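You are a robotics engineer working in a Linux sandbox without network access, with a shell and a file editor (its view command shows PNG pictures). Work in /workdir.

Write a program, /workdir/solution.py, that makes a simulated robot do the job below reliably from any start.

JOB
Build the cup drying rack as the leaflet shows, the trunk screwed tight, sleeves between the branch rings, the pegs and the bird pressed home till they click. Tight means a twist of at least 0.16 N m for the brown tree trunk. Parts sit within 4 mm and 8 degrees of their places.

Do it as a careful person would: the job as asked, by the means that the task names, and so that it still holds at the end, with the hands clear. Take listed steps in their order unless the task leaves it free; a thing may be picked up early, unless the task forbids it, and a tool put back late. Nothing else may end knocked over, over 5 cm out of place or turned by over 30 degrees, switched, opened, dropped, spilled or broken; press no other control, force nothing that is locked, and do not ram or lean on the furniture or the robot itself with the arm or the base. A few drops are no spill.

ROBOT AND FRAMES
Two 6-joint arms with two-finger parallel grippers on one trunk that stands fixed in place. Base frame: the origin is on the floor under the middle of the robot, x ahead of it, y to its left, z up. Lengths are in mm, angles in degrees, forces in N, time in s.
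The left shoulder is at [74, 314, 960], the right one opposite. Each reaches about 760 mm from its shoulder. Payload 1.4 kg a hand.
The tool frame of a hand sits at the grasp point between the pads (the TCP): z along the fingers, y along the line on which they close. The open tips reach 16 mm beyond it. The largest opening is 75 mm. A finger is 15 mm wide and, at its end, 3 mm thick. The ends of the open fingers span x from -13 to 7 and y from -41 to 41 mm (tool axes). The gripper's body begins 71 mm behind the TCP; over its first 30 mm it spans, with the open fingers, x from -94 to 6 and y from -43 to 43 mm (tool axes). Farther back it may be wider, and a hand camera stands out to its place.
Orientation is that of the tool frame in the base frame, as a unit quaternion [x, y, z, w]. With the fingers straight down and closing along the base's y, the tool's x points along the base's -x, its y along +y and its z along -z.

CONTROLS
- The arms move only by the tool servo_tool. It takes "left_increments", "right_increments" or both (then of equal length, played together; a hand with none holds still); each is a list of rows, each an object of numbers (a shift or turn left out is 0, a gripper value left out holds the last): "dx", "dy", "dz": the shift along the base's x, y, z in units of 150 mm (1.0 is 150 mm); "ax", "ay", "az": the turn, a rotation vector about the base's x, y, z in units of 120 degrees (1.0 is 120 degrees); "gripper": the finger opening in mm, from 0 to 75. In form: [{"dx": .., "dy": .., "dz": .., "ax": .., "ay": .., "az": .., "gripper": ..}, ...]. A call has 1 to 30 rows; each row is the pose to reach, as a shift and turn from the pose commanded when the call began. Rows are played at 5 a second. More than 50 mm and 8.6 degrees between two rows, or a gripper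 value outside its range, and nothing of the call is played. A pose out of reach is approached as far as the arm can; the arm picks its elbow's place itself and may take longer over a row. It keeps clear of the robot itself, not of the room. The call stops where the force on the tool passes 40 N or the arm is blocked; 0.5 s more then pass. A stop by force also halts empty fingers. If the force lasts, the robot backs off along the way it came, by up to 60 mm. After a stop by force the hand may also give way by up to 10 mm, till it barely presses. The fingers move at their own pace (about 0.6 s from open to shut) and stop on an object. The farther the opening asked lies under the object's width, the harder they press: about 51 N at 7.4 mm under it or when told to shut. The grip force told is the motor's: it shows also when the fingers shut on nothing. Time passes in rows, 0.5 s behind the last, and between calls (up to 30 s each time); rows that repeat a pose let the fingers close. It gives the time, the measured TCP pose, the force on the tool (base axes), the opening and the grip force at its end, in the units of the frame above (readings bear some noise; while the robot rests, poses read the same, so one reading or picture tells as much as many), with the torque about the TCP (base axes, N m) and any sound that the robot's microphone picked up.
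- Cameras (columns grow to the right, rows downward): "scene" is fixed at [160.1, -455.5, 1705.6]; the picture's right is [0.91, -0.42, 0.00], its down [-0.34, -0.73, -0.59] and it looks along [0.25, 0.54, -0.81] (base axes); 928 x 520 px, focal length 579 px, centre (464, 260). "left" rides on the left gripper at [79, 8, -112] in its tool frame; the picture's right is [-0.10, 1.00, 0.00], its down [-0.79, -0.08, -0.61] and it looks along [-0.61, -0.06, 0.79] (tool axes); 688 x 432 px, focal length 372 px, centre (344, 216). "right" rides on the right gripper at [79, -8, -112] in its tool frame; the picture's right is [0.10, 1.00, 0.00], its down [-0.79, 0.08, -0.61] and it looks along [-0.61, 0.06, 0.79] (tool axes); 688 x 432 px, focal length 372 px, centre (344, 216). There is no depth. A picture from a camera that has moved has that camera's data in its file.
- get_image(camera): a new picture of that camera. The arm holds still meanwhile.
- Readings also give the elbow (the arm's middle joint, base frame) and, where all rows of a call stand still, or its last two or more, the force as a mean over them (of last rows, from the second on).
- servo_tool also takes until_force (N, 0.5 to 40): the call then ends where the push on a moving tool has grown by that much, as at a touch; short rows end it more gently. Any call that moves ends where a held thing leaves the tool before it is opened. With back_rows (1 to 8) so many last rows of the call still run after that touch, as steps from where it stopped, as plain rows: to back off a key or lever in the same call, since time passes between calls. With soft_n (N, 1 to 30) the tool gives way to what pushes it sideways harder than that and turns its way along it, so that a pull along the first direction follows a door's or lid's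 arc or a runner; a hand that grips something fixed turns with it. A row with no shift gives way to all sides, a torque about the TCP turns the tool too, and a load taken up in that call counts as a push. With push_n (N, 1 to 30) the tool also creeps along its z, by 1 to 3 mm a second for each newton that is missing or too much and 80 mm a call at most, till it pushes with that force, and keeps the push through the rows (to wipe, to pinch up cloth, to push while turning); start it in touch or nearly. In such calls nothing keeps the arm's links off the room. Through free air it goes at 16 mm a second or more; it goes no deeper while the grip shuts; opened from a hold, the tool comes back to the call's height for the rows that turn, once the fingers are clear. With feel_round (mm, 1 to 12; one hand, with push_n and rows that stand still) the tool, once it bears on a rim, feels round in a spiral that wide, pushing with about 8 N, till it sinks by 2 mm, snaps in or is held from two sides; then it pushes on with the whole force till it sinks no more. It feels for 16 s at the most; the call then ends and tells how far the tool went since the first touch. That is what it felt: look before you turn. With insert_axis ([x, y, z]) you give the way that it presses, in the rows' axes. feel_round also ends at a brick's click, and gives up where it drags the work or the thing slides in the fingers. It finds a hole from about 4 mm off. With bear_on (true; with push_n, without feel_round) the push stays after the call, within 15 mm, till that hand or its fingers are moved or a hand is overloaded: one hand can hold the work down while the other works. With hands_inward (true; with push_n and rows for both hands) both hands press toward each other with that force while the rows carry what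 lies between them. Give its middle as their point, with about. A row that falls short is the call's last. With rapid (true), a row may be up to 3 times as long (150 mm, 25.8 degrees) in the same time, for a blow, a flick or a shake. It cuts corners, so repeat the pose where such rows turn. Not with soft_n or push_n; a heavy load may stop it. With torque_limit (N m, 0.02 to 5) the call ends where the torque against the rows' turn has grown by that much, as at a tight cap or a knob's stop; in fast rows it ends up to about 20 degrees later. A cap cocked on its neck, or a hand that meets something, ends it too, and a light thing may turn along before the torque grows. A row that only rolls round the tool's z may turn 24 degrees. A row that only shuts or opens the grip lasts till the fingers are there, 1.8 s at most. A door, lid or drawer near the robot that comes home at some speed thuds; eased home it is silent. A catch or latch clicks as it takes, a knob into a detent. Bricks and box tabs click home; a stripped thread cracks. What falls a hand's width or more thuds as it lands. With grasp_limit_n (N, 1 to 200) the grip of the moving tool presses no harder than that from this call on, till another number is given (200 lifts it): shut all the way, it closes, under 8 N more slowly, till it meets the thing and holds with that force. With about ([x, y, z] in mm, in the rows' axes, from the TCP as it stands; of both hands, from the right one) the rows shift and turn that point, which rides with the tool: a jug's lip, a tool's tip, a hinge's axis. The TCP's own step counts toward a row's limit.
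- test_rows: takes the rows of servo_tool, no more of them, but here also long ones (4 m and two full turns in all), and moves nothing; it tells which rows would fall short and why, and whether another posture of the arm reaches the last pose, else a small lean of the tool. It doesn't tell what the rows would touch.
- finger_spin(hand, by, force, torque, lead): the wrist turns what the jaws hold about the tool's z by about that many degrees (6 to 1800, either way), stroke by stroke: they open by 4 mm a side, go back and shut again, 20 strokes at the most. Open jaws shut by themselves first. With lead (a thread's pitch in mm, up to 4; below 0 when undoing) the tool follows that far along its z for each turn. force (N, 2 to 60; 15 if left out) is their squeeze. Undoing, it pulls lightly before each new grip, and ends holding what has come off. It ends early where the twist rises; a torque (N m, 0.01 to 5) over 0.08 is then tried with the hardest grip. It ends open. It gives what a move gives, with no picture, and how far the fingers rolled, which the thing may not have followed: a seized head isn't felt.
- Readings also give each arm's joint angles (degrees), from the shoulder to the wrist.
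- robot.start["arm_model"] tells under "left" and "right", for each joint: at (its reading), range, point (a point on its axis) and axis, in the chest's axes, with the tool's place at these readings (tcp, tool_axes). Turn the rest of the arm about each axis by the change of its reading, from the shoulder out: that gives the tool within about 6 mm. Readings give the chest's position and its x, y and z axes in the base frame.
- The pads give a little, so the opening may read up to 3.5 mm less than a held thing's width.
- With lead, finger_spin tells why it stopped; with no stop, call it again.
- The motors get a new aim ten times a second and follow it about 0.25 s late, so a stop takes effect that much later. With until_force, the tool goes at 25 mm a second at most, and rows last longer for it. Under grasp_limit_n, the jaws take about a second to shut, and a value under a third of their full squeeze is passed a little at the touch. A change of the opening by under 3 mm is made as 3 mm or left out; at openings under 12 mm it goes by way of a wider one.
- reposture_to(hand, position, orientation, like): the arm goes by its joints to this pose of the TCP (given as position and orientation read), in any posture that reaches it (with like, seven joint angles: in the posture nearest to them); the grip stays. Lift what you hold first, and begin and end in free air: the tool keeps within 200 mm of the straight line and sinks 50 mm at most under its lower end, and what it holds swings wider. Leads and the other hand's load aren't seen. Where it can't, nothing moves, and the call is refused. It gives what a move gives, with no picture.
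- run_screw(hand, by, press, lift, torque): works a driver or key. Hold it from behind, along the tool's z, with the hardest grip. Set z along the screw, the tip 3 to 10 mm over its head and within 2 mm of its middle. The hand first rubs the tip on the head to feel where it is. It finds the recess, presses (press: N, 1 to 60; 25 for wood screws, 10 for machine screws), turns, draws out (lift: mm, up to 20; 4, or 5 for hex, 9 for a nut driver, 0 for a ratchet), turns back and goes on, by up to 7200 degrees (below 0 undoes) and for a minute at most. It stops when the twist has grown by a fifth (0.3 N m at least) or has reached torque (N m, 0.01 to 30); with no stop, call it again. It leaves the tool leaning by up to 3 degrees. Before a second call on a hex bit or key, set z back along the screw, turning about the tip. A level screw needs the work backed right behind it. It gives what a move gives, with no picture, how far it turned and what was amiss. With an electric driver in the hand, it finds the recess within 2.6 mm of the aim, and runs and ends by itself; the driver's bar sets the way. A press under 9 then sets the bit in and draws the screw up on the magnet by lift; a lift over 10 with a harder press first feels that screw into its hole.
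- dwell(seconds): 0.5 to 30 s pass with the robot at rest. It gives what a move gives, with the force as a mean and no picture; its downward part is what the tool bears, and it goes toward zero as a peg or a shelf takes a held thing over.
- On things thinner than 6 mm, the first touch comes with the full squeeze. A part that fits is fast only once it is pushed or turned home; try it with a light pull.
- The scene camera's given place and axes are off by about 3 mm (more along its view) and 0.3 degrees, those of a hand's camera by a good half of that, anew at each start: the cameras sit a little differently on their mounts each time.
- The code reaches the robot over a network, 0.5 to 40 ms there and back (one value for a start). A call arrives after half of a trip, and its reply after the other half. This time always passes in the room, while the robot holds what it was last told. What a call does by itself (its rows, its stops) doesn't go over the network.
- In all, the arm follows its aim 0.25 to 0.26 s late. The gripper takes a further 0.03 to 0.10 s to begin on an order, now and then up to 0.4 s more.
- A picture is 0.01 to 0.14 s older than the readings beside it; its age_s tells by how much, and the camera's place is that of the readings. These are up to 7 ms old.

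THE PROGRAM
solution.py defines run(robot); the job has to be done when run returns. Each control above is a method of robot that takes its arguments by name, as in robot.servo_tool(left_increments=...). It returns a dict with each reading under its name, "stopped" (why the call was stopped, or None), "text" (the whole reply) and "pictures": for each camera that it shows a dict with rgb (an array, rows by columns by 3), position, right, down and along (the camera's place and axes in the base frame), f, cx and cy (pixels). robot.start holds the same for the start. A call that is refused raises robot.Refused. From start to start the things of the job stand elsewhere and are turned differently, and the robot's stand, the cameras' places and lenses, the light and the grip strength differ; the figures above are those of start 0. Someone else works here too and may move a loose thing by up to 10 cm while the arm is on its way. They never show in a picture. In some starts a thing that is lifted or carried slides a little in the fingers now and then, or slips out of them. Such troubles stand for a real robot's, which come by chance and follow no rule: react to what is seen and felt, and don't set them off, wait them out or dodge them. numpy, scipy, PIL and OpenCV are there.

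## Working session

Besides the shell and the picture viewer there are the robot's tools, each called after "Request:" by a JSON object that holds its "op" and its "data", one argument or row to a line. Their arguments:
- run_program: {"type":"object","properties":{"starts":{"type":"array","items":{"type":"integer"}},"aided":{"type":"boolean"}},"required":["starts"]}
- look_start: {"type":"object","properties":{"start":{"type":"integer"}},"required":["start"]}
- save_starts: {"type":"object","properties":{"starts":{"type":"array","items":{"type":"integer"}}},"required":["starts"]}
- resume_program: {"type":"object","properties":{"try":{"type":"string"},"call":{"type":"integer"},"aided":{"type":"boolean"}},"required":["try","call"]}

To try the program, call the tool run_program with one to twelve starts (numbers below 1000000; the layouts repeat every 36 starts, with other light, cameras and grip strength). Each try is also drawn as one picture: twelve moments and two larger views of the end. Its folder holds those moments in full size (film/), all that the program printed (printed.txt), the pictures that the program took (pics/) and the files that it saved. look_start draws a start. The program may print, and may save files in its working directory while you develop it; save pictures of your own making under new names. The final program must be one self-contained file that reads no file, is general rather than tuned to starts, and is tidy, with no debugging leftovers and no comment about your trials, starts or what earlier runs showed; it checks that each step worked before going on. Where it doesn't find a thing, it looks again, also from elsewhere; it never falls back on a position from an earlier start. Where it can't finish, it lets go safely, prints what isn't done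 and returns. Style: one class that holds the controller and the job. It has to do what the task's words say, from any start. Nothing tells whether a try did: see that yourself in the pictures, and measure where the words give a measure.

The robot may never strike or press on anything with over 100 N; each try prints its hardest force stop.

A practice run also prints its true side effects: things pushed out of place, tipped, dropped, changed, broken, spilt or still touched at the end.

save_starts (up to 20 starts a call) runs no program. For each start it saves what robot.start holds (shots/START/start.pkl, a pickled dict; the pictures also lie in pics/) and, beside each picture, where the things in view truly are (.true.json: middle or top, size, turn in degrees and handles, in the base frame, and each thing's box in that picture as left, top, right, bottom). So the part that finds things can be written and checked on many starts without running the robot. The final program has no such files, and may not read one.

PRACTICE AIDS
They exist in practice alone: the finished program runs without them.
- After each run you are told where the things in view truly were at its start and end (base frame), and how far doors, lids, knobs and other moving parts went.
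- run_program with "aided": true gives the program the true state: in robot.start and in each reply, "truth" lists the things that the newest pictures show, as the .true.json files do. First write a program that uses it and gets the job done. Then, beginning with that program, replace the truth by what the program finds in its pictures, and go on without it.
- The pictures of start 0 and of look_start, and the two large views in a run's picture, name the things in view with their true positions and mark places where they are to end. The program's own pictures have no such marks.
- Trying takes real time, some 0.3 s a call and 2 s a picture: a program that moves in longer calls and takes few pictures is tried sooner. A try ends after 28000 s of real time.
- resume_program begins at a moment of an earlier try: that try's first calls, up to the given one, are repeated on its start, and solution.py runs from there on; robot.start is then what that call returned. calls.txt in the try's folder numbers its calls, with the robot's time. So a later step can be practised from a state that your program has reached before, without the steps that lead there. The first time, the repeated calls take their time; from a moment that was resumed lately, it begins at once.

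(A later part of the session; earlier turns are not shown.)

```bash
cd /workdir; sed -n 840,1170p dev/core.py
```

```text
    def sinks(self, step):
        """Presses on a part that has landed; gives whether it has gone in. A part that snaps is pressed home."""
        sort, place, entry, _ = step
        held = self.held
        grasp, prior, foot = held.grasp, held.prior, held.grasp[:3, 3]
        for force in (11, 18, 23, 27) if sort.snaps else (6, 9):
            self.press(held.hand, force, foot)
            if self.clicked:
                self.ease(held.hand)
            if self.clicked:
                return True
            if force > 11:
                if force > 20 and heights.max() > -4.5:
                    break
                continue
            pose, sure = self.watch(entry, 3, pressed=True)
            # The height by the grasp as it was is the surer one: a part in a hole is hard to see.
            heights = np.array([pose[2, 3], (pose @ inv(held.grasp) @ grasp)[2, 3]]) - entry
            if not sort.snaps and heights.max() < -4.5 and norm(pose[:2, 3] - place) < 5:
                return True
            if sure and heights.min() > -1.2:
                break
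        if sure and held.prior is prior and abs(heights[0]) < (6 if sort.snaps else 3.5):
            self.set_depth(heights[0])
        return False

    def enter(self, step, goal):
        """Lands the held part on its place till it has gone in."""
        sort, hand = step[0], step[0].hand
        for aside in PROBES if sort.snaps or sort.slant else SWEEPS:
            self.land(goal, aside)
            unloaded, caught = self.base, True
            self.trace = [] #dbg
            if sort.slant:
                self.press(hand, 3, self.held.grasp[:3, 3], drag=2.5)
                self.stand_up(3, 1.5)
            elif abs(aside[0]) >= 3:
                caught = self.sweep(aside[0])
            else:
                self.press(hand, 3, self.held.grasp[:3, 3])
            caught = caught and self.sinks(step)
            self.note("  IN" if caught else "  MISS", sort.name, "attempt", aside, self.trace) #dbg
            self.base, self.base_doubt = unloaded, None
            if caught:
                return
            self.ease(hand)
        raise RuntimeError(f"the {sort.name} would not go in")

    def stand_up(self, force, drag):
        """Turns the held part upright about its foot, which goes on pressing down and towards the camera's side."""
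        hand, grasp = self.held.hand, self.held.grasp
        pose = self.tool(hand) @ grasp
        push = apply(turn(2, yaw_of(self.tool(hand))), (drag, 0, -force))
        path = inverse(hand, between(pose, upright(pose), np.linspace(0, 1, 7)[1:]) @ inv(grasp))
        self.follow(hand, [joints + yield_under(hand, joints, grasp[:3, 3], push) for joints in path], 9, free=False)

    def push_home(self, step, goal):
        """Takes the part, which has gone in, the rest of the way."""
        sort, _, entry, seat = step
        hand, grasp = sort.hand, self.held.grasp
        if entry == TRUNK_TOP and not sort.snaps:
            levels = np.arange(entry - 12, seat + 0.5, -2.0)
            poses = self.base @ shift(z=levels - entry) @ goal @ inv(grasp)
            clear = self.clearance(hand, poses, sort.thick + 9, self.obstacles()) > 2.5
            self.ease(hand)
            self.glide(hand, poses[max(0, np.argmin(np.append(clear, False)) - 1)], 6, free=False)
            self.note("    lowered to", (inv(self.base) @ self.tool(hand) @ grasp)[:3, 3].round(1), "want", levels[max(0, np.argmin(np.append(clear, False)) - 1)], self.reply[hand + "_ft_force"]) #dbg
        elif not sort.snaps:
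            self.press(hand, 6, grasp[:3, 3])
        self.ease(hand)

    def let_go(self, step):
        """Opens the fingers and counts the part as seated."""
        sort, place, _, seat = step
        pose = self.tool(sort.hand) @ self.held.grasp
        if sort is HOOP:
            self.free_hoop(pose)
        else:
            self.fingers(sort.hand, sort.thick + (sort.gap if sort is TRUNK else 9))
        self.held = None
        yaw = yaw_of(inv(self.base) @ pose)
        self.seated.append(SimpleNamespace(kind=sort, seat=shift(*place, seat) @ turn(2, yaw)))

    def free_hoop(self, pose):
        """Lets go of a hoop gently. If it tips in the play of its holes, the fingers stand it up again."""
        for widths in ((14, 21), (0, 14, 21), (0, 14, 21), (0, 14, 21)):
            for width in widths:
                self.fingers(HOOP.hand, width)
            found = fit(self.look(HOOP.hand), HOOP.standing, pose, spread(1, (0.3, 3, 0.3)), draws=3000)
            self.note("  freed %.2f/%d lean %.1f" % (found.share, found.count, lean_of(inv(self.base) @ found.pose))) #dbg
            if found.share < 0.6 or lean_of(inv(self.base) @ found.pose) < 2.3:
                return

    def inspect(self, view, step):
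        """The pose on the base in which a picture shows the part that was put in last, or None."""
        sort, _, entry, seat = step
        place = step[1] #dbg
        part = self.seated.pop()
        self.see_rack(view, paint(view, sort.standing.solids, self.base @ part.seat, 8), 2, stack=entry == TRUNK_TOP)
        hidden, best = self.cover(view, self.in_front(view, self.base @ part.seat), 2), None
        self.seated.append(part)
        for height in np.arange(0, entry - seat + 1, 8.0):
            for spin in (0, -12, 12, -26, 26) if sort.period == 90 else (0,):
                found = fit(view, sort.standing, self.base @ shift(z=height) @ part.seat @ turn(2, spin),
                            spread((0.6, 0.6, 2.5), (1.5, 1.5, min(4, sort.period / 20))), hidden, draws=3000)
                if best is None or found.share > best.share + 0.08:
                    best = found
                if best.share > 0.75:
                    break
            if best.share > 0.55:
                break
        pose = inv(self.base) @ best.pose
        self.note("  CHECK", sort.name, "%.2f/%d" % (best.share, best.count), (pose[:3, 3] - (*place, seat)).round(1), "lean %.1f yaw %.1f" % (lean_of(pose), wrap(yaw_of(pose), sort.period)), "click", self.clicked, self.text); self.show(view, self.items + [(sort.standing, best.pose)]) #dbg
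        return pose if best.share > 0.5 and best.count > 20 else None

    def check_seat(self, step):
        """Looks whether the part that was put in last sits as it should; if not, it counts as loose again."""
        sort, place, entry, seat = step
        part, faulty, fast = self.seated[-1], [], sort.snaps and self.clicked
        for aside in (None, 0, 35):
            if aside is None:
                view = self.look(sort.hand)
            else:
                view = self.look_at(sort.hand, apply(self.base, (*place, seat)), BASE_TOP + entry + 110, aside)
            pose = self.inspect(view, step)
            if pose is None:
                continue
            aligned = lean_of(pose) < 7 and abs(wrap(yaw_of(pose), sort.period)) < 6
            if fast == sort.snaps and pose[2, 3] < seat + 4.5 and aligned:
                part.seat = shift(*place, seat) @ turn(2, yaw_of(pose))
                return
            faulty.append(pose)
            if len(faulty) == 2 and not fast:
                self.seated.pop()
                self.loose.append(SimpleNamespace(kind=sort, pose=self.base @ pose, worth=1.0))
                raise RuntimeError(f"the {sort.name} does not sit right")
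        if not faulty and not fast:
            self.seated.pop()
            self.search(sort, self.base[:3, 3])
            if not self.missing(sort):
                raise RuntimeError(f"the {sort.name} came to stand elsewhere")
            self.seated.append(part)
        self.doubts.append(f"the {sort.name} was put in, but not seen to sit right")

    def holds_round_trunk(self):
        """The hand's poses on the trunk for the longest safe stroke, in the order of tightening."""
        tilt, yaw = np.meshgrid((25.0, 30.0, 35.0, 40.0), np.arange(170, -100, -6.0), indexing="ij")
        holds = shift(z=125) @ hand_down(yaw, tilt)
        axis = shift(*apply(self.base, (*STUD, 3)))
        margins = self.margin(TRUNK.hand, axis @ holds, 45, self.obstacles(self.seated[0]))
        worst = np.lib.stride_tricks.sliding_window_view(margins, 20, axis=1).min(-1)
        row, first = np.unravel_index(np.argmax(np.minimum(worst, 14) - tilt[:, :1] / 5), worst.shape)
        self.note("screw", tilt[row, 0], yaw[row, first], worst[row, first]) #dbg
        return holds[row, first:first + 20]

    def see_trunk(self):
        """Measures where the trunk stands and how far it still is from its seat."""
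        trunk, view = self.seated[0], self.look(TRUNK.hand)
        self.see_rack(view, play=4)
        for play in (2, 7):
            found = fit(view, TRUNK.shape, self.base @ trunk.seat, spread((play, play, 1), (0.3, 0.3, 0)), draws=3000)
            if found.share > 0.6:
                break
        if found.share < 0.5:
            raise RuntimeError("the trunk was not seen on its stud")
        pose = inv(self.base) @ found.pose
        trunk.seat = shift(*STUD, np.clip(pose[2, 3], 0, 7))
        if norm(pose[:2, 3] - STUD) > 2.5:
            self.base, self.base_doubt = self.base @ shift(*(pose[:2, 3] - STUD)), None
        self.note("  trunk %.2f" % found.share, pose[:3, 3].round(1), "yaw %.1f" % yaw_of(self.base), self.text); self.show(view, self.items + [(TRUNK.shape, found.pose)]) if pose[2, 3] < 3 else 0 #dbg
        return pose[2, 3]

    def screw_trunk(self):
        """Turns the trunk down in strokes till the twist has risen above what tightness asks."""
        hand, trunk, every = TRUNK.hand, self.seated[0], self.holds_round_trunk()

        def axis():
            return shift(*(self.base @ trunk.seat)[:3, 3])

        def stroke(holds, sink=0.0, **options):
            self.follow(hand, inverse(hand, shift(z=-sink) @ axis() @ holds), 25, **options)
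            return self.reply[hand + "_moment"][2]

        def safe_holds():
            holds = every[self.margin(hand, axis() @ every, 45, self.obstacles(trunk)) > 4]
            if len(holds) < 6:
                raise RuntimeError("there is no room to turn the trunk")
            return holds

        holds = safe_holds()
        self.travel(hand, axis() @ holds[len(holds) // 2] @ shift(z=-60), grip=45)
        self.see_trunk()
        self.glide(hand, axis() @ holds[len(holds) // 2])
        try:
            stroke(holds[len(holds) // 2::-1])
            idle = np.mean([stroke(some) for some in np.array_split(holds, 3)])
            for _ in range(45):
                stroke(holds[::-1], grip=45, wait=3)
                height, holds = self.see_trunk(), safe_holds()
                self.glide(hand, axis() @ holds[0])
                self.fingers(hand, 0)
                for some in np.array_split(holds[1:], 3 if height < 3 else 1):
                    twist = stroke(some, 2.0 if height < 3 else 1.2, free=False) - idle
                    self.note("    twist %.2f w %.1f" % (twist, self.arms[hand].width), "idle %.2f" % idle, self.reply[hand + "_ft_force"]) #dbg
                    self.firm += twist > TIGHT + 0.04 and height < 3
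                    if self.firm >= 2:
                        trunk.seat = shift(*STUD, 0)
                        return
            raise RuntimeError("the trunk did not come tight")
        finally:
            self.ease(hand)
            self.fingers(hand, 45)
            self.glide(hand, self.tool(hand) @ shift(z=-45))
            self.rise(hand, 30)

    def put_in(self, step):
        """Puts a part in its place. One that is held from a failed try has most likely slid, and is taken anew."""
        sort = step[0]
        if self.held and self.held.tried and not sort.planted:
            self.set_down(self.better_place(self.held))
        if self.held is None:
            self.fetch(step)
        self.clicked, self.held.tried = False, True
        goal = self.approach(step)
        try:
            self.enter(step, goal)
            self.push_home(step, goal)
        except self.troubles:
            if not (sort.snaps and self.clicked):
                raise
        self.let_go(step)
        self.rise(sort.hand, 85 if sort is TRUNK else 32 if step[2] < TRUNK_TOP else 45)

    def install(self, index):
        """Does a step of the leaflet, or what is left of it."""
        if len(self.seated) == index:
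            self.put_in(LEAFLET[index])
        self.check_seat(LEAFLET[index])

    # ------------------------------------------------------------ the job

    def persist(self, action, *arguments):
        """Does something; after a trouble it gets clear, takes its bearings anew and tries again."""
        for count in range(6):
            try:
                if count:
                    self.recover(thorough=count in (2, 4))
                return action(*arguments)
            except self.troubles as trouble:
                self.note("TROUBLE", trouble); self.checkpoint("trouble") #dbg
                if not isinstance(trouble, RuntimeError): self.note("ODD", traceback.format_exc()[-700:]) #dbg
                if count == 5:
                    raise

    def back_off(self):
        """Lifts the working hand, with what it still holds, away from the work."""
        hand = self.active
        self.ease(hand)
        if self.held and self.arms[self.held.hand].width < self.held.kind.thick - 4.5:
            self.held = None
        self.rise(hand, 40 + (self.height_to_clear(self.tool(hand) @ self.held.grasp) if self.holds(hand) else 0))

    def recover(self, thorough):
        """Backs off and looks where the base stands now; if thorough, also where the loose parts stand."""
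        hand = self.active
        self.back_off()
        if self.trays:
            self.find_base(hand)
        if self.placed and thorough and not self.held:
            self.survey(hand)
        if self.placed and not any(part.kind is HOLDER for part in self.seated):
            self.bring_base(18, 12)

    def prepare(self):
        """Calibrates the arms, finds the parts, and brings the base within reach of both hands."""
        self.persist(self.calibrate)
        for hand in ("right", "left"):
            self.persist(self.survey, hand)
        self.far = max(tray[0, 3] for tray in self.trays.values()) + 165
        self.note("FOUND", len(self.loose), [(p.kind.name[:3], *p.pose[:2, 3].round().astype(int).tolist(), round(float(p.worth), 2)) for p in self.loose]); self.checkpoint("surveyed") #dbg
        self.persist(self.bring_base)
        self.placed = True

    def assemble(self):
        """Takes the leaflet's steps in their order."""
        for index, step in enumerate(LEAFLET):
            if index < len(self.seated) and self.firm >= 2 or index >= self.stop: continue #dbg
            self.checkpoint("step %d" % len(self.seated)) #dbg
            self.persist(self.install, index)
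            if step[0] is TRUNK:
                self.persist(self.screw_trunk)
                self.persist(self.find_base, TRUNK.hand)
                self.persist(self.bring_base, 18, 12)

    def withdraw(self):
        """Stands a part that is still held back in its tray, and takes both hands clear."""
        self.back_off()
        if self.held:
            sort = self.held.kind
            self.set_down(shift(z=4) @ upright(self.held.origin) if sort.planted else self.better_place(self.held))
        for hand in (self.active, OTHER[self.active]):
            self.park(hand)

    def report(self):
        """Prints what is not done, or not sure."""
        left = [step[0].name for step in LEAFLET[len(self.seated):]]
        if left:
            self.doubts.append("not put in: " + ", ".join(left))
        if self.firm < 2:
            self.doubts.append("the trunk is not screwed tight")
        print("Not done or not sure: " + "; ".join(self.doubts) if self.doubts else "The rack is built.")

    def build(self):
        """Does the job. Where it can't go on, it lets go safely and tells what is left."""
        try:
            if self.trays: self.prepare = lambda: None if self.placed else (self.persist(self.bring_base), setattr(self, "placed", True)) #dbg
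            self.prepare()
            self.assemble()
        except self.troubles as trouble:
            self.note("GAVE UP", len(self.seated), trouble) #dbg
            self.doubts.append(str(trouble))
        self.checkpoint("end") #dbg
        for _ in range(3):
            try:
                self.withdraw()
                break
            except self.troubles as trouble:
                print("Could not get clear at once:", trouble)
        self.report()
        score(self) #dbg
```

```bash
cd /workdir; cat dev/kit.py dev/shapes.py
```

```text
# ---------------------------------------------------------------- the kit and the leaflet

TABLE, TRAY_FLOOR, TRAY_RIM, BASE_TOP = 745.0, 749.0, 762.0, 765.0
TRAYS = {"left": ("purple", np.array([146.0, 108.5])), "right": ("black", np.array([146.0, 118.5]))}
TRUNK_TOP = 172.0
TIGHT = 0.16  # N m
IN_SIGHT = 33.0  # how far the tilt may swing a part's foot towards the camera before it leaves the picture


def kind(name, hand, shape, thick, pinch, depth, tilts, *, standing=None, period=5, gap=16.0,
         snaps=False, sides=(), slant=0.0, higher=0.0, shun=0.0):
    """A sort of part and how it is handled.

    thick: its width between the pads; gap: the further opening on the way to it.
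    pinch: the least and greatest height above its foot at which it is held; higher: a second grip that much above.
    depth: how far beyond the TCP it is held; shun: how far a much tilted hand stays back from its axis.
    tilts: the least, best and greatest tilt of the hand; sides: the yaws of the hand that fit its faces.
    standing: what shows of it where it is planted in its tray; period: the turn after which it looks the same.
    snaps: whether it clicks home; slant: its lean as it is put into its place.
    """
    least, best, most = tilts
    extra, tilt, yaw = np.meshgrid(np.unique([0.0, higher]), np.arange(least, most + 1, 5.0), np.arange(0, 360, 5.0),
                                   indexing="ij")
    height = np.clip(IN_SIGHT / np.sin(np.radians(tilt + 0.1)), *pinch) + extra
    grasps = shift(z=height) @ hand_down(yaw, tilt) @ shift(-shun * ramp(tilt, 20, 35), 0, -depth)
    fits, merit = np.isin(yaw, sides), -0.04 * np.abs(tilt - best) - 0.001 * (tilt - best) ** 2 - 0.12 * extra
    if not sides:
        limbs = shape.points[norm(shape.points[:, :2], axis=1) > thick / 2 + 4.5]
        room = hand_distance(hand, (thick, thick + gap), apply(inv(grasps), limbs)).min(-1, initial=9)
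        fits, merit = room > 0.5, merit + 0.4 * np.minimum(room, 4)
    blind = inv(grasps)[..., 0, 3] - IN_SIGHT - 1
    return SimpleNamespace(name=name, hand=hand, shape=shape, standing=standing or shape, planted=bool(standing),
                           thick=thick, gap=gap, period=period, snaps=snaps, slant=slant,
                           grasps=grasps, fits=fits, merit=merit, blind=blind)


TRUNK = kind("trunk", "right", trunk_model(), 11.6, (112, 112), 0, (5, 10, 45), gap=32)
YELLOW = kind("yellow peg", "left", peg_model("yellow", 61), 11.9, (47, 47), 0, (10, 22, 45), snaps=True,
              standing=peg_model("yellow", 61, planted=True))
TEAL = kind("teal peg", "left", peg_model("teal", 106), 11.9, (58, 86), 0, (10, 20, 45), snaps=True,
            standing=peg_model("teal", 106, planted=True))
HOOP = kind("hoop", "left", hoop_model(), 12, (64, 64), 0, (0, 12, 25), standing=hoop_model(planted=True), period=180,
            sides=(90, 270))
HOLDER = kind("holder", "right", tube_model("blue", 20, 52, 17, 0.0), 40, (40, 40), 3, (0, 10, 35), slant=13.0)
GREEN, ORANGE, PINK = (kind(colour + " ring", "right", ring_model(colour, reach), 28, (10.5, 10.5), 10.5, (0, 15, 40),
                            period=90, shun=3)
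                       for colour, reach in (("green", 47.0), ("orange", 39.4), ("pink", 31.4)))
SLEEVE = kind("sleeve", "right", tube_model("brown", 11, 20, 6.4, 1.25), 22, (14, 14), 9, (0, 15, 45))
BIRD = kind("bird", "right", bird_model(), 22.4, (15, 15), 6, (0, 15, 50), period=360, snaps=True, higher=11.0)

# Each step: the part, its place on the base, the height at which it enters and the height at which it sits.
LEAFLET = ([(TRUNK, STUD, 16.0, 6.0)]
           + [(YELLOW, hole, 0.0, -11.5) for hole in YELLOW_HOLES]
           + [(TEAL, hole, 0.0, -11.5) for hole in TEAL_HOLES]
           + [(HOOP, place, 0.0, -12.0) for place in HOOP_PLACES]
           + [(HOLDER, WELL, 0.0, -12.0)]
           + [(part, STUD, TRUNK_TOP, seat) for part, seat in
              ((GREEN, 80.0), (SLEEVE, 94.0), (ORANGE, 114.0), (SLEEVE, 128.0), (PINK, 148.0), (BIRD, 162.0))])

# Where a part is landed, try after try: that far towards the camera and to the side of its place.
# From 3 mm off or more it is swept across the place.
PROBES = [(0, 0), (0, 0), (0, 0), (-1.3, 0), (1.3, 0), (0, 1.3), (0, -1.3), (-2.6, 0), (2.6, 0), (-3, 0)]
SWEEPS = [(0.3, 0), (4, 0), (0, 0), (-3, 0), (4, 1), (4, -1), (-1.5, 0), (1.8, 0), (6, 0), (-5, 0)]

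FRICTION_LAG = np.array([0.35, 1.45, 0.7, 1.25, 1.1, 0.7])  # degrees by which each joint trails its aim
STIFFNESS = np.array([80.0, 80.0, 80.0, 10.0, 10.0, 10.0])  # N m per radian
WORK_REACH = {"left": 492.0, "right": 545.0}  # how far from its foot an arm can still do its share on the base
SHOULDER_ONLY = np.eye(6)[1]
STAND_FRONT, STAND_TOP = 166.0, 868.0  # the plate that carries the arms


def tray_rim(hand):
    """Points along the rim of a hand's tray."""
    corners = (TRAYS[hand][1] - 3) * np.array([(1, 1), (-1, 1), (-1, -1), (1, -1)])
    flat = np.linspace(corners, np.roll(corners, 1, axis=0), 60).reshape(-1, 2)
    return np.vstack([np.column_stack([flat, np.full(len(flat), z)]) for z in (TRAY_RIM - 6, TRAY_RIM)])


def best_spin(sort, rating):
    """For each yaw of the hand on a part, the best rating among the yaws that the part's symmetry makes alike."""
    spins = rating.reshape(rating.shape[:-1] + (-1, sort.period // 5))
    return np.broadcast_to(spins.max(-2, keepdims=True), spins.shape).reshape(rating.shape).copy()


def slanted(grasp, slant):
    """The lean of a part towards the camera's side, given the hand's pose in the part's frame."""
    side = turn(2, yaw_of(grasp))
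    return side @ turn(1, slant) @ inv(side)


def see_standing(view, sort, pose):
    """The fit of a part that stands near a pose. It may lean in its hole, or be farther off than thought."""
    spin = min(4, sort.period / 30)
    best = fit(view, sort.standing, pose, spread((4, 4, 1.2), (0.6, 0.6, spin)), draws=3000)
    for start, doubt in ((best.pose, spread((2, 2, 1.2), (0.6, 0.6, spin))),
                         (pose, spread((6, 6, 2.5), (0.6, 0.6, 2 * spin))),
                         (best.pose, spread((3, 3, 1.2), (3, 3, spin)))):
        if best.score < 0.8:
            found = fit(view, sort.standing, start, doubt, draws=4000)
            found = fit(view, sort.standing, found.pose, spread((1.5, 1.5, 1.2), (0.6, 0.6, spin)))
            best = found if found.score > best.score + 0.12 else best
    return best


def yield_under(hand, joints, point, force, twist=0.0):
    """How far the joints' aims must lead for the tool to exert a force at a point and a twist about the vertical."""
    slopes = jacobian(hand, joints, point)
    return np.degrees((np.degrees(slopes[:3].T @ force) / 1000 + slopes[5] * twist) / STIFFNESS)


# ---------------------------------------------------------------- shapes, as unions of convex solids

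def circle(radius, z=0.0, x=0.0, y=0.0, count=36):
    angle = np.arange(count) * 2 * np.pi / count
    return np.column_stack([x + radius * np.cos(angle), y + radius * np.sin(angle), np.full(count, float(z))])


def lathe(*profile):
    """Convex solid of revolution from (height, radius) pairs."""
    return np.vstack([circle(radius, z) for z, radius in profile])


def ball(centre, radius, count=140):
    k = np.arange(count) + 0.5
    z = 1 - 2 * k / count
    ring = np.sqrt(1 - z * z)
    return np.asarray(centre) + 1.012 * np.asarray(radius) * np.column_stack(
        [ring * np.cos(2.39996 * k), ring * np.sin(2.39996 * k), z])


def wire(points, radius):
    return [np.vstack([ball(a, radius, 90), ball(b, radius, 90)]) for a, b in zip(points, points[1:])]


def box(xs, ys, zs):
    return np.array([(x, y, z) for x in xs for y in ys for z in zs], float)


def rim(radius, z=0.0, x=0.0, y=0.0, count=20):
    """Edge of a hole: points, and directions that lead from the material into the hole."""
    return np.hstack([circle(radius, z, x, y, count), -circle(1.0, count=count)])


def ledge(first, last, outward, count):
    return np.hstack([np.linspace(first, last, count), np.tile(outward, (count, 1))])


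def cloud(solids, cell=4.0):
    """Points all over the skins of solids."""
    points = [np.empty((0, 3))]
    for solid in solids:
        ends = solid[ConvexHull(solid).simplices]
        points.append(np.linspace(ends[:, 0], ends[:, 1], 24).reshape(-1, 3))
    points = np.vstack(points)
    return points[np.unique(np.round(points / cell), axis=0, return_index=True)[1]]


def model(colour, solids=(), marks=(), insets=()):
    """A shape: its solids, edges marked on it, and small shapes of other colours that belong to it."""
    return SimpleNamespace(colour=colour, solids=list(solids), marks=np.vstack([np.empty((0, 6)), *marks]),
                           insets=list(insets), points=cloud(solids))


def peg_model(colour, length, pin=11.0, pin_r=3.6, collar_r=7.3, collar=2.5, r=5.95, planted=False):
    solids = [lathe((pin, collar_r), (pin + collar, collar_r)),
              np.vstack([circle(r, pin), ball((0, 0, length - r), r)])]
    return model(colour, solids + ([] if planted else [lathe((0, pin_r - 0.8), (1.2, pin_r), (pin, pin_r))]))


def trunk_model(foot_r=14.0, grip=14.0, cone_r=10.6, shoulder=80.0, r=5.8, top=172.0):
    return model("brown", [lathe((0, foot_r), (grip, foot_r), (shoulder, cone_r)),
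                           lathe((shoulder, r), (top - 1.5, r), (top, r - 1.5))])


def ring_model(colour, reach, elbow=0.75, hub_r=14.0, hub=13.5, root_z=6.2, elbow_z=10.1, tip_z=23.7,
               r=3.14, tip_r=4.16, hole=6.3):
    solids = [lathe((0, hub_r), (hub, hub_r))]
    for angle in (45, 135, 225, 315):
        path = apply(turn(2, angle), [(hub_r - 1, 0, root_z), (elbow * reach, 0, elbow_z), (reach, 0, tip_z)])
        solids += wire(path, r) + [ball(path[-1], tip_r)]
    return model(colour, solids, [rim(hole, hub)])


def tube_model(colour, r, height, hole, chamfer, edge=0.6):
    wall = lathe((0, r - edge), (edge, r), (height - edge, r), (height, r - edge))
    return model(colour, [wall], [rim(hole, height - chamfer, count=30)])


def hoop_model(planted=False, r=3.15, bend=18.0, top=62.0, half=6.0, length=11.0, low=54.3, high=70.7, edge=2.7):
    angle = np.radians(np.arange(0, 91, 22.5))
    side = [(0, 35, 11.5 + r)] + [(0, 35 - bend + bend * np.cos(a), top - bend + bend * np.sin(a)) for a in angle]
    path = np.array(side + [(0, -y, z) for _, y, z in side[::-1]])
    low, high = np.array([-half, -length, low]), np.array([half, length, high])
    block = np.vstack([box(*zip(low + cut, high - cut)) for cut in edge * (1 - np.eye(3))])
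    pins = [lathe((0, 1.7), (1.5, 2.7), (14, 2.7)) + (0, y, 0) for y in (-35, 35)]
    return model("white", wire(path, r) + [block] + ([] if planted else pins))


def bird_model():
    beak = apply(shift(-12.1, 0, 28) @ turn(1, -90), lathe((0, 2.0), (4, 0.2)))
    tail = apply(shift(7, 0, 20.5) @ turn(1, -18), box((0, 12.6), (-2.9, 2.9), (-2, 2)))
    return model("red", [np.vstack([lathe((0, 11), (14, 11)), ball((0, 0, 15.5), 11.4, 300)]),
                         ball((-5.2, 0, 28.2), 7.1), tail], insets=[model("yellow", [beak])])


def posed(shape, pose):
    """The same shape, described in another frame."""
    marks = np.hstack([apply(pose, shape.marks[:, :3]), shape.marks[:, 3:] @ pose[:3, :3].T])
    return SimpleNamespace(colour=shape.colour, solids=[apply(pose, solid) for solid in shape.solids], marks=marks,
                           insets=[], points=apply(pose, shape.points))


# The base: origin in the middle of its top, x towards the pegs.
BASE_HALF = np.array([133.0, 88.0])
STUD, WELL, CLEARING = (14.0, 36.0), (14.0, -48.0), (-45.0, 0.0)
YELLOW_HOLES, TEAL_HOLES = ([(x, y) for y in (-60.0, -20.0, 20.0, 60.0)] for x in (70.0, 112.0))
HOOP_PLACES = [(x, 0.0) for x in (-31.0, -58.0, -85.0, -112.0)]
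BASE_EDGE = model("lawn", marks=([ledge((-124, 85 * s, 0), (124, 85 * s, 0), (0, s, 0), 50) for s in (-1, 1)]
                                 + [ledge((130 * s, -79, 0), (130 * s, 79, 0), (s, 0, 0), 34) for s in (-1, 1)]))
BASE = model("lawn", marks=([rim(9.8, 0, x, y) for x, y in YELLOW_HOLES + TEAL_HOLES]
                            + [rim(3.1, 0, x, y, 12) for x, _ in HOOP_PLACES for y in (-35, 35)]
                            + [rim(20.5, 0, *WELL, 40), BASE_EDGE.marks]))

# A finger's cross sections: z, x from, x to, inner and outer y beyond half the opening.
FINGER = np.array([(16, -6, 6, 0, 3), (0, -17, 7, 0, 6), (-30, -45, 7.5, 1, 14), (-55, -92, 8, 2, 27),
                   (-68, -94, 8, 2, 27)], float)


def hand_solids(width):
    """Fingers and gripper body in the tool frame."""
    solids = [box((-94, 9), (-45, 45), (-95, -62))]
    for side in (-1, 1):
        cuts = [box(cut[1:3], side * (width / 2 + cut[3:]), cut[:1]) for cut in FINGER]
        solids += [np.vstack(pair) for pair in zip(cuts, cuts[1:])]
    return solids


CAMERA_AT = {"left": np.array([87.0, 9.0, -123.0]), "right": np.array([87.0, -9.0, -123.0])}


def hand_distance(hand, widths, points, roll=0.0):
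    """Distance of points, given in the tool frame, from the fingers, the gripper, the wrist and the camera.

    The fingers count at one opening, or at all openings between two.
    """
    x, y, z = np.moveaxis(points, -1, 0)
    narrow, wide = np.broadcast_to(widths, 2)

    def beyond(value, low, high):
        return np.maximum(np.maximum(low - value, value - high), 0)

    back, front, inner, outer = (np.interp(-z, -FINGER[:, 0], FINGER[:, k]) for k in range(1, 5))
    finger = ((0.7 * np.maximum(back - x, 0) + np.maximum(x - front, 0)) ** 2
              + beyond(np.abs(y), narrow / 2 + inner, wide / 2 + outer) ** 2 + beyond(z, -68, 16) ** 2)
    body = beyond(x, -94, 8) ** 2 + beyond(y, -43, 43) ** 2 + beyond(z, -101, -66) ** 2
    wrist = beyond(np.hypot(x + 44, y), 0, 36) ** 2 + beyond(z, -275, -101) ** 2
    rod = np.sqrt(beyond(x, -20, 87) ** 2 + y ** 2 + (z + 124) ** 2) - 12
    camera = norm(points - CAMERA_AT[hand], axis=-1) - 21
    motor = norm(points + TCP_OFFSET + apply(turn(2, -roll), 58 * X), axis=-1) - 38
    return np.min([np.sqrt(np.min([finger, body, wrist], axis=0)), rod, camera, motor], axis=0)
```

```bash
cd /workdir; cat dev/geo.py dev/vis.py
```

```text
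"""Builds the cup drying rack with two soft arms, guided by the cameras on the hands."""
import re
from types import SimpleNamespace

import cv2
import numpy as np
from scipy.optimize import least_squares
from scipy.spatial import ConvexHull, cKDTree
from scipy.spatial.transform import Rotation

# ---------------------------------------------------------------- rigid motions (mm, degrees)

X, Y, Z = np.eye(3)


def shift(x=0.0, y=0.0, z=0.0):
    """Translation; the arguments may be arrays."""
    x, y, z = np.broadcast_arrays(x, y, z)
    pose = np.tile(np.eye(4), x.shape + (1, 1))
    pose[..., :3, 3] = np.stack([x, y, z], -1)
    return pose


def turn(axis, angle):
    """Rotation about the x (0), y (1) or z (2) axis; the angle may be an array."""
    angle = np.radians(angle)
    i, j = (axis + 1) % 3, (axis + 2) % 3
    pose = np.tile(np.eye(4), np.shape(angle) + (1, 1))
    pose[..., i, i] = pose[..., j, j] = np.cos(angle)
    pose[..., j, i] = np.sin(angle)
    pose[..., i, j] = -np.sin(angle)
    return pose


def to_pose(vector):
    """Pose from a shift and a rotation vector."""
    vector = np.asarray(vector, float)
    pose = shift(*np.moveaxis(vector[..., :3], -1, 0))
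    pose[..., :3, :3] = Rotation.from_rotvec(vector[..., 3:], degrees=True).as_matrix()
    return pose


def to_vector(pose):
    spin = Rotation.from_matrix(pose[..., :3, :3]).as_rotvec(degrees=True)
    return np.concatenate([pose[..., :3, 3], spin], -1)


def apply(pose, points):
    points = np.asarray(points, float)
    if points.ndim == 1:
        return pose[..., :3, :3] @ points + pose[..., :3, 3]
    return points @ np.swapaxes(pose[..., :3, :3], -1, -2) + pose[..., None, :3, 3]


inv = np.linalg.inv
norm = np.linalg.norm


def wrap(angle, period=360.0):
    return (angle + period / 2) % period - period / 2


def yaw_of(pose):
    return bearing(pose[..., 0])


def bearing(way):
    return np.degrees(np.arctan2(way[..., 1], way[..., 0]))


def lean_of(pose):
    return np.degrees(np.arccos(np.clip(pose[..., 2, 2], -1, 1)))


def upright(pose):
    """The pose with its lean taken out."""
    return shift(*pose[:3, 3]) @ turn(2, yaw_of(pose))


def hand_down(yaw, tilt=0.0):
    """Fingers down, the camera behind them as seen along the yaw, the tips tilted ahead."""
    return turn(2, yaw) @ turn(1, 180.0 - np.asarray(tilt, float))


def between(first, last, fractions):
    """Poses on the straight way from one pose to another."""
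    fractions = np.asarray(fractions, float)[:, None]
    step = to_vector(inv(first) @ last)
    return first @ to_pose(fractions * step)


# ---------------------------------------------------------------- the arms

HANDS = ("left", "right")
OTHER = {"left": "right", "right": "left"}
ARM_FOOT = {"left": np.array([60.0, 300.0, 960.0]), "right": np.array([60.0, -300.0, 960.0])}
SHOULDER, UPPER_ARM, FOREARM, FOREARM_BEND, WRIST = 20.0, 264.0, 252.24, 13.76, 74.0
TCP_OFFSET = np.array([44.0, 0.0, 166.3])
JOINT_LOW = np.array([-148.0, -88.0, 20.0, -88.0, -88.0, -118.0])
JOINT_HIGH = np.array([148.0, 118.0, 175.0, 88.0, 88.0, 118.0])


def forward(hand, joints):
    """Tool pose for joint angles: swing, shoulder, elbow, wrist pitch, wrist yaw, roll."""
    swing, shoulder, elbow, pitch, yaw, roll = np.moveaxis(np.asarray(joints, float), -1, 0)
    return (shift(*ARM_FOOT[hand]) @ turn(2, swing) @ shift(SHOULDER)
            @ turn(1, shoulder) @ shift(z=UPPER_ARM)
            @ turn(1, elbow - FOREARM_BEND) @ shift(z=FOREARM)
            @ turn(1, pitch + FOREARM_BEND) @ shift(z=WRIST)
            @ turn(0, yaw) @ turn(2, roll) @ shift(*TCP_OFFSET))


def inverse(hand, pose):
    """Joint angles for a tool pose; beyond the reach the elbow angle falls under its limit."""
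    wrist = apply(pose, -TCP_OFFSET) - ARM_FOOT[hand]
    swing = np.degrees(np.arctan2(wrist[..., 1], wrist[..., 0]))
    rot = (turn(2, -swing) @ pose)[..., :3, :3]
    yaw = -np.arcsin(np.clip(rot[..., 1, 2], -1, 1))
    total = np.arctan2(rot[..., 0, 2], rot[..., 2, 2]) % (2 * np.pi)
    roll = np.arctan2(rot[..., 1, 0], rot[..., 1, 1])
    out = np.hypot(wrist[..., 0], wrist[..., 1]) - SHOULDER - WRIST * np.sin(total)
    up = wrist[..., 2] - WRIST * np.cos(total)
    cosine = (out ** 2 + up ** 2 - UPPER_ARM ** 2 - FOREARM ** 2) / (2 * UPPER_ARM * FOREARM)
    bend = np.arccos(np.clip(cosine, -1, 1)) - np.maximum(cosine - 1, 0)
    shoulder = np.arctan2(out, up) - np.arctan2(FOREARM * np.sin(bend), UPPER_ARM + FOREARM * np.cos(bend))
    shoulder, bend, total, yaw, roll = map(np.degrees, (shoulder, bend, total, yaw, roll))
    elbow = bend + FOREARM_BEND
    return np.stack([swing, shoulder, elbow, total - shoulder - elbow, yaw, roll], -1)


def joint_room(joints):
    """Degrees left to the nearest joint limit."""
    return np.minimum(joints - JOINT_LOW, JOINT_HIGH - joints).min(-1)


def jacobian(hand, joints, point=(0.0, 0.0, 0.0)):
    """Shift (mm) and turn (degrees) of a point of the tool per degree of each joint."""
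    poses = forward(hand, np.vstack([joints, joints + 0.01 * np.eye(6)]))
    places = apply(poses, point)
    spins = to_vector(poses[1:] @ inv(poses[0]))[:, 3:]
    return np.hstack([places[1:] - places[0], spins]).T / 0.01


def measured(hand, reply):
    """The joint angles that agree best with a reply's joint readings and its tool pose."""
    side = -1 if hand == "left" else 1
    joints = (np.delete(reply[hand + "_joint angles"], 2) - (0, 0, 0, 0, 90, 0)) * (side, 1, 1, 1, side, side)
    pose, guess = shift(*reply[hand + "_position"]), forward(hand, joints)
    pose[:3, :3] = Rotation.from_quat(reply[hand + "_orientation"]).as_matrix()
    weights = np.array([0.4, 0.4, 0.4, 0.6, 0.6, 0.6])
    slopes = jacobian(hand, joints) * weights[:, None]
    error = np.append(pose[:3, 3] - guess[:3, 3], to_vector(pose @ inv(guess))[3:]) * weights
    return joints + np.linalg.solve(slopes.T @ slopes + np.eye(6), slopes.T @ error)


def stepped(hand, first, last, length, angle, least=1):
    """Joint angles on the way from first to last, in steps that shift and turn the tool by no more than that."""
    poses = forward(hand, np.linspace(first, last, 5))
    steps = to_vector(inv(poses[:-1]) @ poses[1:])
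    count = 4 * max(norm(steps[:, :3], axis=1).max() / length, norm(steps[:, 3:], axis=1).max() / angle)
    return np.linspace(first, last, max(least, int(np.ceil(count))) + 1)[1:]


def raised(hand, joints, height, pull):
    """Joint angles with the tool higher and drawn in towards the arm's foot."""
    pose = forward(hand, joints)
    inward = ARM_FOOT[hand][:2] - pose[:2, 3]
    return inverse(hand, shift(*(pull * inward / norm(inward)), height) @ pose)


# ---------------------------------------------------------------- pictures

# hue, half width of the hue band (degrees), least saturation
COLOURS = {"lawn": (90, 22, 0.22), "yellow": (49, 11, 0.50), "teal": (173, 24, 0.40), "green": (110, 27, 0.40),
           "orange": (29, 13, 0.55), "brown": (33, 14, 0.52), "pink": (346, 22, 0.22), "red": (4, 14, 0.55),
           "blue": (209, 18, 0.45), "purple": (274, 24, 0.25)}
SWELL = 0.4  # pixels by which blur may swell an outline


def ramp(value, low, high):
    return np.clip((value - low) / (high - low), 0, 1)


def likeness(rgb, colour):
    """How much each pixel of a float picture looks like a named colour, from 0 to 1."""
    hue, saturation, value = np.moveaxis(cv2.cvtColor(rgb, cv2.COLOR_RGB2HSV), -1, 0)
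    if colour == "white":
        return ramp(saturation, 0.50, 0.35) * ramp(value, 35, 60)
    if colour == "black":
        return ramp(value / np.percentile(value, 92), 0.36, 0.26)
    middle, width, least = COLOURS[colour]
    return (ramp(np.abs(wrap(hue - middle)), width + 4, width - 4)
            * ramp(saturation, least - 0.08, least + 0.08) * ramp(value, 22, 42))


def make_view(picture, pose):
    """A picture with its camera's pose and lens, and a mask of what is hidden in it."""
    rgb = cv2.GaussianBlur(np.asarray(picture["rgb"], np.float32), (0, 0), 0.7)
    return SimpleNamespace(rgb=rgb, pose=pose, f=picture["f"], centre=np.array([picture["cx"], picture["cy"]]) - 0.5,
                           hidden=np.zeros(rgb.shape[:2], np.uint8))


def pixels(view, seen):
    """Pixels of points that are given in the camera's frame."""
    return view.centre + view.f * seen[..., :2] / np.maximum(seen[..., 2:], 5.0)


def project(view, points):
    return pixels(view, apply(inv(view.pose), points))


def on_level(view, pixel, z):
    """Where the rays through pixels meet the level at height z."""
    pixel = np.asarray(pixel, float)
    ray = np.concatenate([(pixel - view.centre) / view.f, np.ones(pixel.shape[:-1] + (1,))], -1) @ view.pose[:3, :3].T
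    return view.pose[:3, 3] + ray * (z - view.pose[2, 3]) / np.minimum(ray[..., 2:], -1e-3)


def paint(view, solids, pose, grow=0):
    """Mask of the pixels that solids cover."""
    mask = np.zeros(view.rgb.shape[:2], np.uint8)
    to_camera = inv(view.pose) @ pose
    for solid in solids:
        seen = apply(to_camera, solid)
        if seen[:, 2].max() > 10:
            cv2.fillConvexPoly(mask, cv2.convexHull(np.round(8 * pixels(view, seen)).astype(np.int32)), 1, shift=3)
    return cv2.dilate(mask, np.ones((2 * grow + 1, 2 * grow + 1), np.uint8)) if grow else mask


def pick_out(mask, pixel, outside):
    """A mask's values at pixels, with a stand-in for those outside the picture."""
    col, row = np.round(pixel).astype(int).T
    inside = (col >= 2) & (row >= 2) & (col < mask.shape[1] - 2) & (row < mask.shape[0] - 2)
    return np.where(inside, mask[np.where(inside, row, 0), np.where(inside, col, 0)], outside)


def outline(view, shape, pose, hidden, most=None):
    """The visible edges of a shape: points in its own frame, and their outward directions in the picture."""
    to_camera = inv(view.pose) @ pose
    points, normals = [np.empty((0, 3))], [np.empty((0, 2))]
    for solid in shape.solids:
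        seen = apply(to_camera, solid)
        if seen[:, 2].min() < 15:
            continue
        flat = pixels(view, seen)
        hull = cv2.convexHull(flat.astype(np.float32), returnPoints=False).ravel()
        following = np.roll(hull, -1)
        side = flat[following] - flat[hull]
        length = norm(side, axis=1) + 1e-9
        ends = np.cumsum(length)
        along = np.arange(1.0, ends[-1], max(2.5, ends[-1] / 200))
        k = np.searchsorted(ends, along)
        part = (1 - (ends[k] - along) / length[k])[:, None]
        points.append(solid[hull[k]] * (1 - part) + solid[following[k]] * part)
        normals.append(np.column_stack([side[k, 1], -side[k, 0]]) / length[k, None])
    points, normals = np.vstack(points), np.vstack(normals)
    if shape.solids:
        free = pick_out(paint(view, shape.solids, pose), pixels(view, apply(to_camera, points)) + 2.2 * normals, 1) == 0
        points, normals = points[free], normals[free]
    if len(shape.marks):
        spots, ways = shape.marks[:, :3], shape.marks[:, 3:]
        flat = pixels(view, apply(to_camera, spots))
        side = pixels(view, apply(to_camera, spots + 0.1 * np.cross(Z, ways))) - flat
        across = np.column_stack([side[:, 1], -side[:, 0]]) / (norm(side, axis=1, keepdims=True) + 1e-9)
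        across *= np.sign(((pixels(view, apply(to_camera, spots + 0.1 * ways)) - flat) * across).sum(1))[:, None]
        points, normals = np.vstack([points, spots]), np.vstack([normals, across])
    if hidden is None:
        return points[::1 + len(points) // most], normals[::1 + len(points) // most]
    seen = apply(to_camera, points)
    free = (pick_out(hidden, pixels(view, seen), 1) == 0) & (seen[:, 2] > 15)
    return points[free], normals[free]


def find_edges(view, flat, normals, reach, colours, keep):
    """The likeliest edges along each normal, of that point's colour: their offsets in pixels and their weights."""
    steps = np.arange(-reach - 6, reach + 3.01, 0.5)
    grid = (flat[:, None] + steps[None, :, None] * normals[:, None]).astype(np.float32)
    side = np.column_stack([normals[:, 1], -normals[:, 0]]).astype(np.float32)[:, None]
    rgb = sum(cv2.remap(view.rgb, grid + k * side, None, cv2.INTER_LINEAR, borderMode=cv2.BORDER_REPLICATE)
              for k in (-1, 0, 1)) / 3

    def at(values, distance):
        """Values that many pixels outside each candidate edge."""
        return np.roll(values, -int(2 * distance), axis=1)[:, 12:-6]

    before, here, after = (norm(at(rgb, k + 1) - at(rgb, k - 1), axis=-1) for k in (-0.5, 0, 0.5))
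    like = sum(likeness(rgb, colour) * (colours == colour)[:, None] for colour in np.unique(colours))
    colour, contrast = colours[0], here / (at(rgb, 0).mean(-1) + 25)
    # Towards its outline a glossy part takes on the tint of what is near it.
    inner = np.max([at(like, -1.5), at(like, -2.5), 0.8 * at(like, -4), 0.6 * at(like, -6)], axis=0)
    outer = at(like, 2.5)
    if colour == "teal":  # between the fingers it looks black
        inner = np.maximum(inner, 0.8 * ramp(at(rgb, -2.5).max(-1), 36, 26))
    if colour == "white":
        pale = rgb.min(-1) / (rgb.max(-1) + 5)
        inner, outer = np.maximum(inner, ramp(at(pale, -2) - at(pale, 2), 0.05, 0.15)), 0.0
    peak = (here >= before) & (here > after)
    weight = peak * contrast ** 2 / (contrast ** 2 + 0.09 ** 2) * inner * (1 - 0.5 * outer)
    offset = steps[12:-6] + 0.25 * (before - after) / np.minimum(before - 2 * here + after, -1e-6)
    best = np.argsort(-weight, axis=1)[:, :keep]
    return np.take_along_axis(offset, best, 1), np.take_along_axis(weight, best, 1)


def spread(shifts, turns, frame=np.eye(4)):
    """Doubt about a pose, as a factor of its covariance: standard shifts along and turns about the axes of a frame."""
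    factor = np.zeros((6, 6))
    factor[:3, :3], factor[3:, 3:] = frame[:3, :3] * shifts, frame[:3, :3] * turns
    factor[:3, 3:] = np.cross(frame[:3, 3], np.radians(factor[3:, 3:]).T).T
    return factor


def summed(*doubts):
    """The doubt that independent doubts add up to."""
    both = np.hstack(doubts)
    return np.linalg.cholesky(both @ both.T + 1e-9 * np.eye(6))


def rarity(normals):
    """Weights, one in all, under which the ends of a long outline count for nearly as much as its sides."""
    weights = 1 / np.sqrt((normals @ normals.T > 0.92).sum(1))
    return weights / weights.sum()


def best_guess(slope, offset, weight, range_px, draws):
    """The state that brings most of an outline onto edges. Each round draws its guesses like the best of the last."""
    slope, offset, weight = (np.float32(values) for values in (slope, offset, weight))
    dice, size = np.random.default_rng(0), slope.shape[1]
    trials = 1.3 * dice.standard_normal((draws, size))
    trials[0] = 0
    for width in np.geomspace(max(1.5, range_px / 3), 1.2, 4):
        miss = (np.float32(trials) @ slope.T)[..., None] - offset
        score = (weight * np.exp(-0.5 * (miss / np.float32(width)) ** 2)).max(-1).sum(-1) - 0.005 * (trials ** 2).sum(1)
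        best = trials[np.argsort(-score)[:24]]
        factor = np.linalg.cholesky(0.5 * np.cov(best.T) + 0.002 * np.eye(size))
        parents = best[dice.integers(12, size=draws // 2)]
        trials = np.vstack([best, parents + dice.standard_normal(parents.shape) @ factor.T])
    return best[0]


def fit(view, shape, pose, doubt, hidden=None, draws=1500):
    """Moves a shape, within the doubt about its pose, till its outline lies on the picture's edges.

    Gives the pose, the doubt left, and the outline's points that found an edge: their count, their share, and as
    score their share weighted by rarity.
    """
    hidden = view.hidden if hidden is None else hidden
    result = SimpleNamespace(pose=pose, share=0.0, score=0.0, count=0, doubt=doubt)
    doubt = np.column_stack([doubt, np.zeros(6)])  # the last unknown is how far blur swells the outline
    state, size = np.zeros(doubt.shape[1]), doubt.shape[1]
    for stage, widths in enumerate(((2.0, 1.5), (1.5, 1.0, 0.8), (0.8, 0.6, 0.6))):
        now = pose @ to_pose(doubt @ state)
        outlines = [outline(view, piece, now, hidden) for piece in [shape] + shape.insets]
        points, normals = map(np.vstack, zip(*outlines))
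        if len(points) < 12:
            return result
        colours = np.repeat([piece.colour for piece in [shape] + shape.insets], [len(some) for some, _ in outlines])
        nearby = inv(view.pose) @ pose @ to_pose((state + 0.01 * np.vstack([np.zeros(size), np.eye(size)])) @ doubt.T)
        flats = pixels(view, apply(nearby, points))
        slope = ((flats[1:] - flats[0]) * normals).sum(-1).T / 0.01
        range_px = np.median(norm(slope, axis=1))
        reach = int(np.clip(3 * range_px, 4, 30)) if stage == 0 else 4
        slope[:, -1] = SWELL
        swollen = flats[0] + SWELL * state[-1] * normals
        offset, weight = find_edges(view, swollen, normals, reach, colours, 6 if stage == 0 else 3)
        step = np.zeros(size)
        if stage == 0 and range_px > 0.7:
            some = slice(None, None, 1 + len(points) // 160)
            step = best_guess(slope[some], offset[some], weight[some] * rarity(normals[some])[:, None], range_px, draws)
        for width in widths:
            miss = offset - (slope @ step)[:, None]
            trust = weight * np.exp(-0.25 * (miss / width) ** 2)
            best = np.arange(len(miss)), trust.argmax(1)
            weights = trust[best] * min(1.0, 150 / len(points))
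            normal = slope.T @ (slope * weights[:, None]) + np.eye(size)
            step = np.linalg.solve(normal, slope.T @ (weights * offset[best]) - state)
        state = state + step
    found = (weight * (np.abs(offset - (slope @ step)[:, None]) < 1.2)).max(1) > 0.3
    return SimpleNamespace(pose=pose @ to_pose(doubt @ state), share=found.mean(), count=int(found.sum()),
                           score=found @ rarity(normals),
                           doubt=doubt[:, :-1] @ np.linalg.cholesky(inv(normal)[:-1, :-1]))


def proposals(view, shape, rests, wanted, count):
    """Poses at which a shape may rest: its outline is slid over the parts of the picture that have its colour.

    rests are the ways of resting, as poses over the origin; wanted tells which of many places count.
    """
    like = likeness(view.rgb, shape.colour) * (view.hidden == 0)
    soft = cv2.GaussianBlur(view.rgb, (0, 0), 0.8)
    level = soft.mean(-1, keepdims=True) + 25
    slopes = [cv2.Sobel(soft, cv2.CV_32F, 1 - k, k) / (4 * level) for k in (0, 1)]
    edges = np.stack([norm(np.cos(a) * slopes[0] + np.sin(a) * slopes[1], axis=-1) for a in np.arange(8) * np.pi / 8])
    edges = np.where(view.hidden, 0.3, edges ** 2 / (edges ** 2 + 0.12 ** 2)).astype(np.float32)
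    like = np.where(view.hidden, 1.0, like).astype(np.float32)
    size = np.array(like.shape[::-1])
    slides = np.stack(np.meshgrid(*[np.arange(-24, 25, 2)] * 2), -1).reshape(-1, 2)
    cells = cv2.resize(like * (view.hidden == 0), tuple(size // 40), interpolation=cv2.INTER_AREA)
    middle, found = shape.points.mean(0), []
    for cell in np.argwhere(cells > 0.02):
        seed = (cell[::-1] + 0.5) * size / (size // 40)
        for rest in rests:
            centre = apply(rest, middle)
            places = on_level(view, seed + slides, centre[2]) - centre
            allowed = wanted(places + centre)
            if not allowed.any():
                continue
            pose = shift(*places[len(slides) // 2]) @ rest
            points, normals = outline(view, shape, pose, None, 70)
            if len(points) < 20:
                continue
            flat = project(view, apply(pose, points))
            way = np.round(np.arctan2(normals[:, 1], normals[:, 0]) * 8 / np.pi).astype(int) % 8
            on, within, without = (np.round(flat + k * normals + slides[:, None]).astype(int) for k in (0, -2.5, 3))
            inside = ((on > 3) & (on < size - 4)).all(-1)
            on, within, without = (np.clip(spots, 0, size - 1) for spots in (on, within, without))
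            score = edges[way, on[..., 1], on[..., 0]] * like[within[..., 1], within[..., 0]]
            if shape.colour != "white":
                score *= 1 - 0.5 * like[without[..., 1], without[..., 0]]
            score = np.where(inside, score, 0.15).mean(1) * allowed
            found.append((score.max(), shift(*places[score.argmax()]) @ rest))
    chosen = []
    for score, pose in sorted(found, key=lambda entry: -entry[0]):
        if score > 0.25 and len(chosen) < count and all(
                norm(to_vector(inv(pose) @ other) * (1, 1, 1, 0.3, 0.3, 0.3)) > 8 for other in chosen):
            chosen.append(pose)
    return chosen


def top_down(view, values, z, xs, ys):
    """A map of picture values on the level z; 0 where that is hidden or out of view."""
    grid = np.stack([*np.meshgrid(xs, ys), np.full((len(ys), len(xs)), z)], -1)
    flat = project(view, grid).astype(np.float32)
    return cv2.remap(np.where(view.hidden, 0, values).astype(np.float32), flat, None, cv2.INTER_LINEAR)


def best_rectangle(chart, xs, ys, half, yaws):
    """The place and yaw at which a rectangle covers the largest sum of a map."""
    cell, best = xs[1] - xs[0], (-np.inf, None)
    span = np.arange(-int(norm(half) / cell) - 1, int(norm(half) / cell) + 2) * cell
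    grid = np.stack([*np.meshgrid(span, span), np.zeros((len(span),) * 2)], -1)
    for yaw in yaws:
        inside = ramp(half - np.abs(apply(turn(2, -yaw), grid)[..., :2]), -cell / 2, cell / 2).prod(-1)
        _, score, _, (col, row) = cv2.minMaxLoc(cv2.filter2D(chart, -1, inside, borderType=cv2.BORDER_CONSTANT))
        if score > best[0]:
            best = score, shift(xs[col], ys[row]) @ turn(2, yaw)
    return best[0] * cell ** 2 / (4 * half.prod()), best[1]
```

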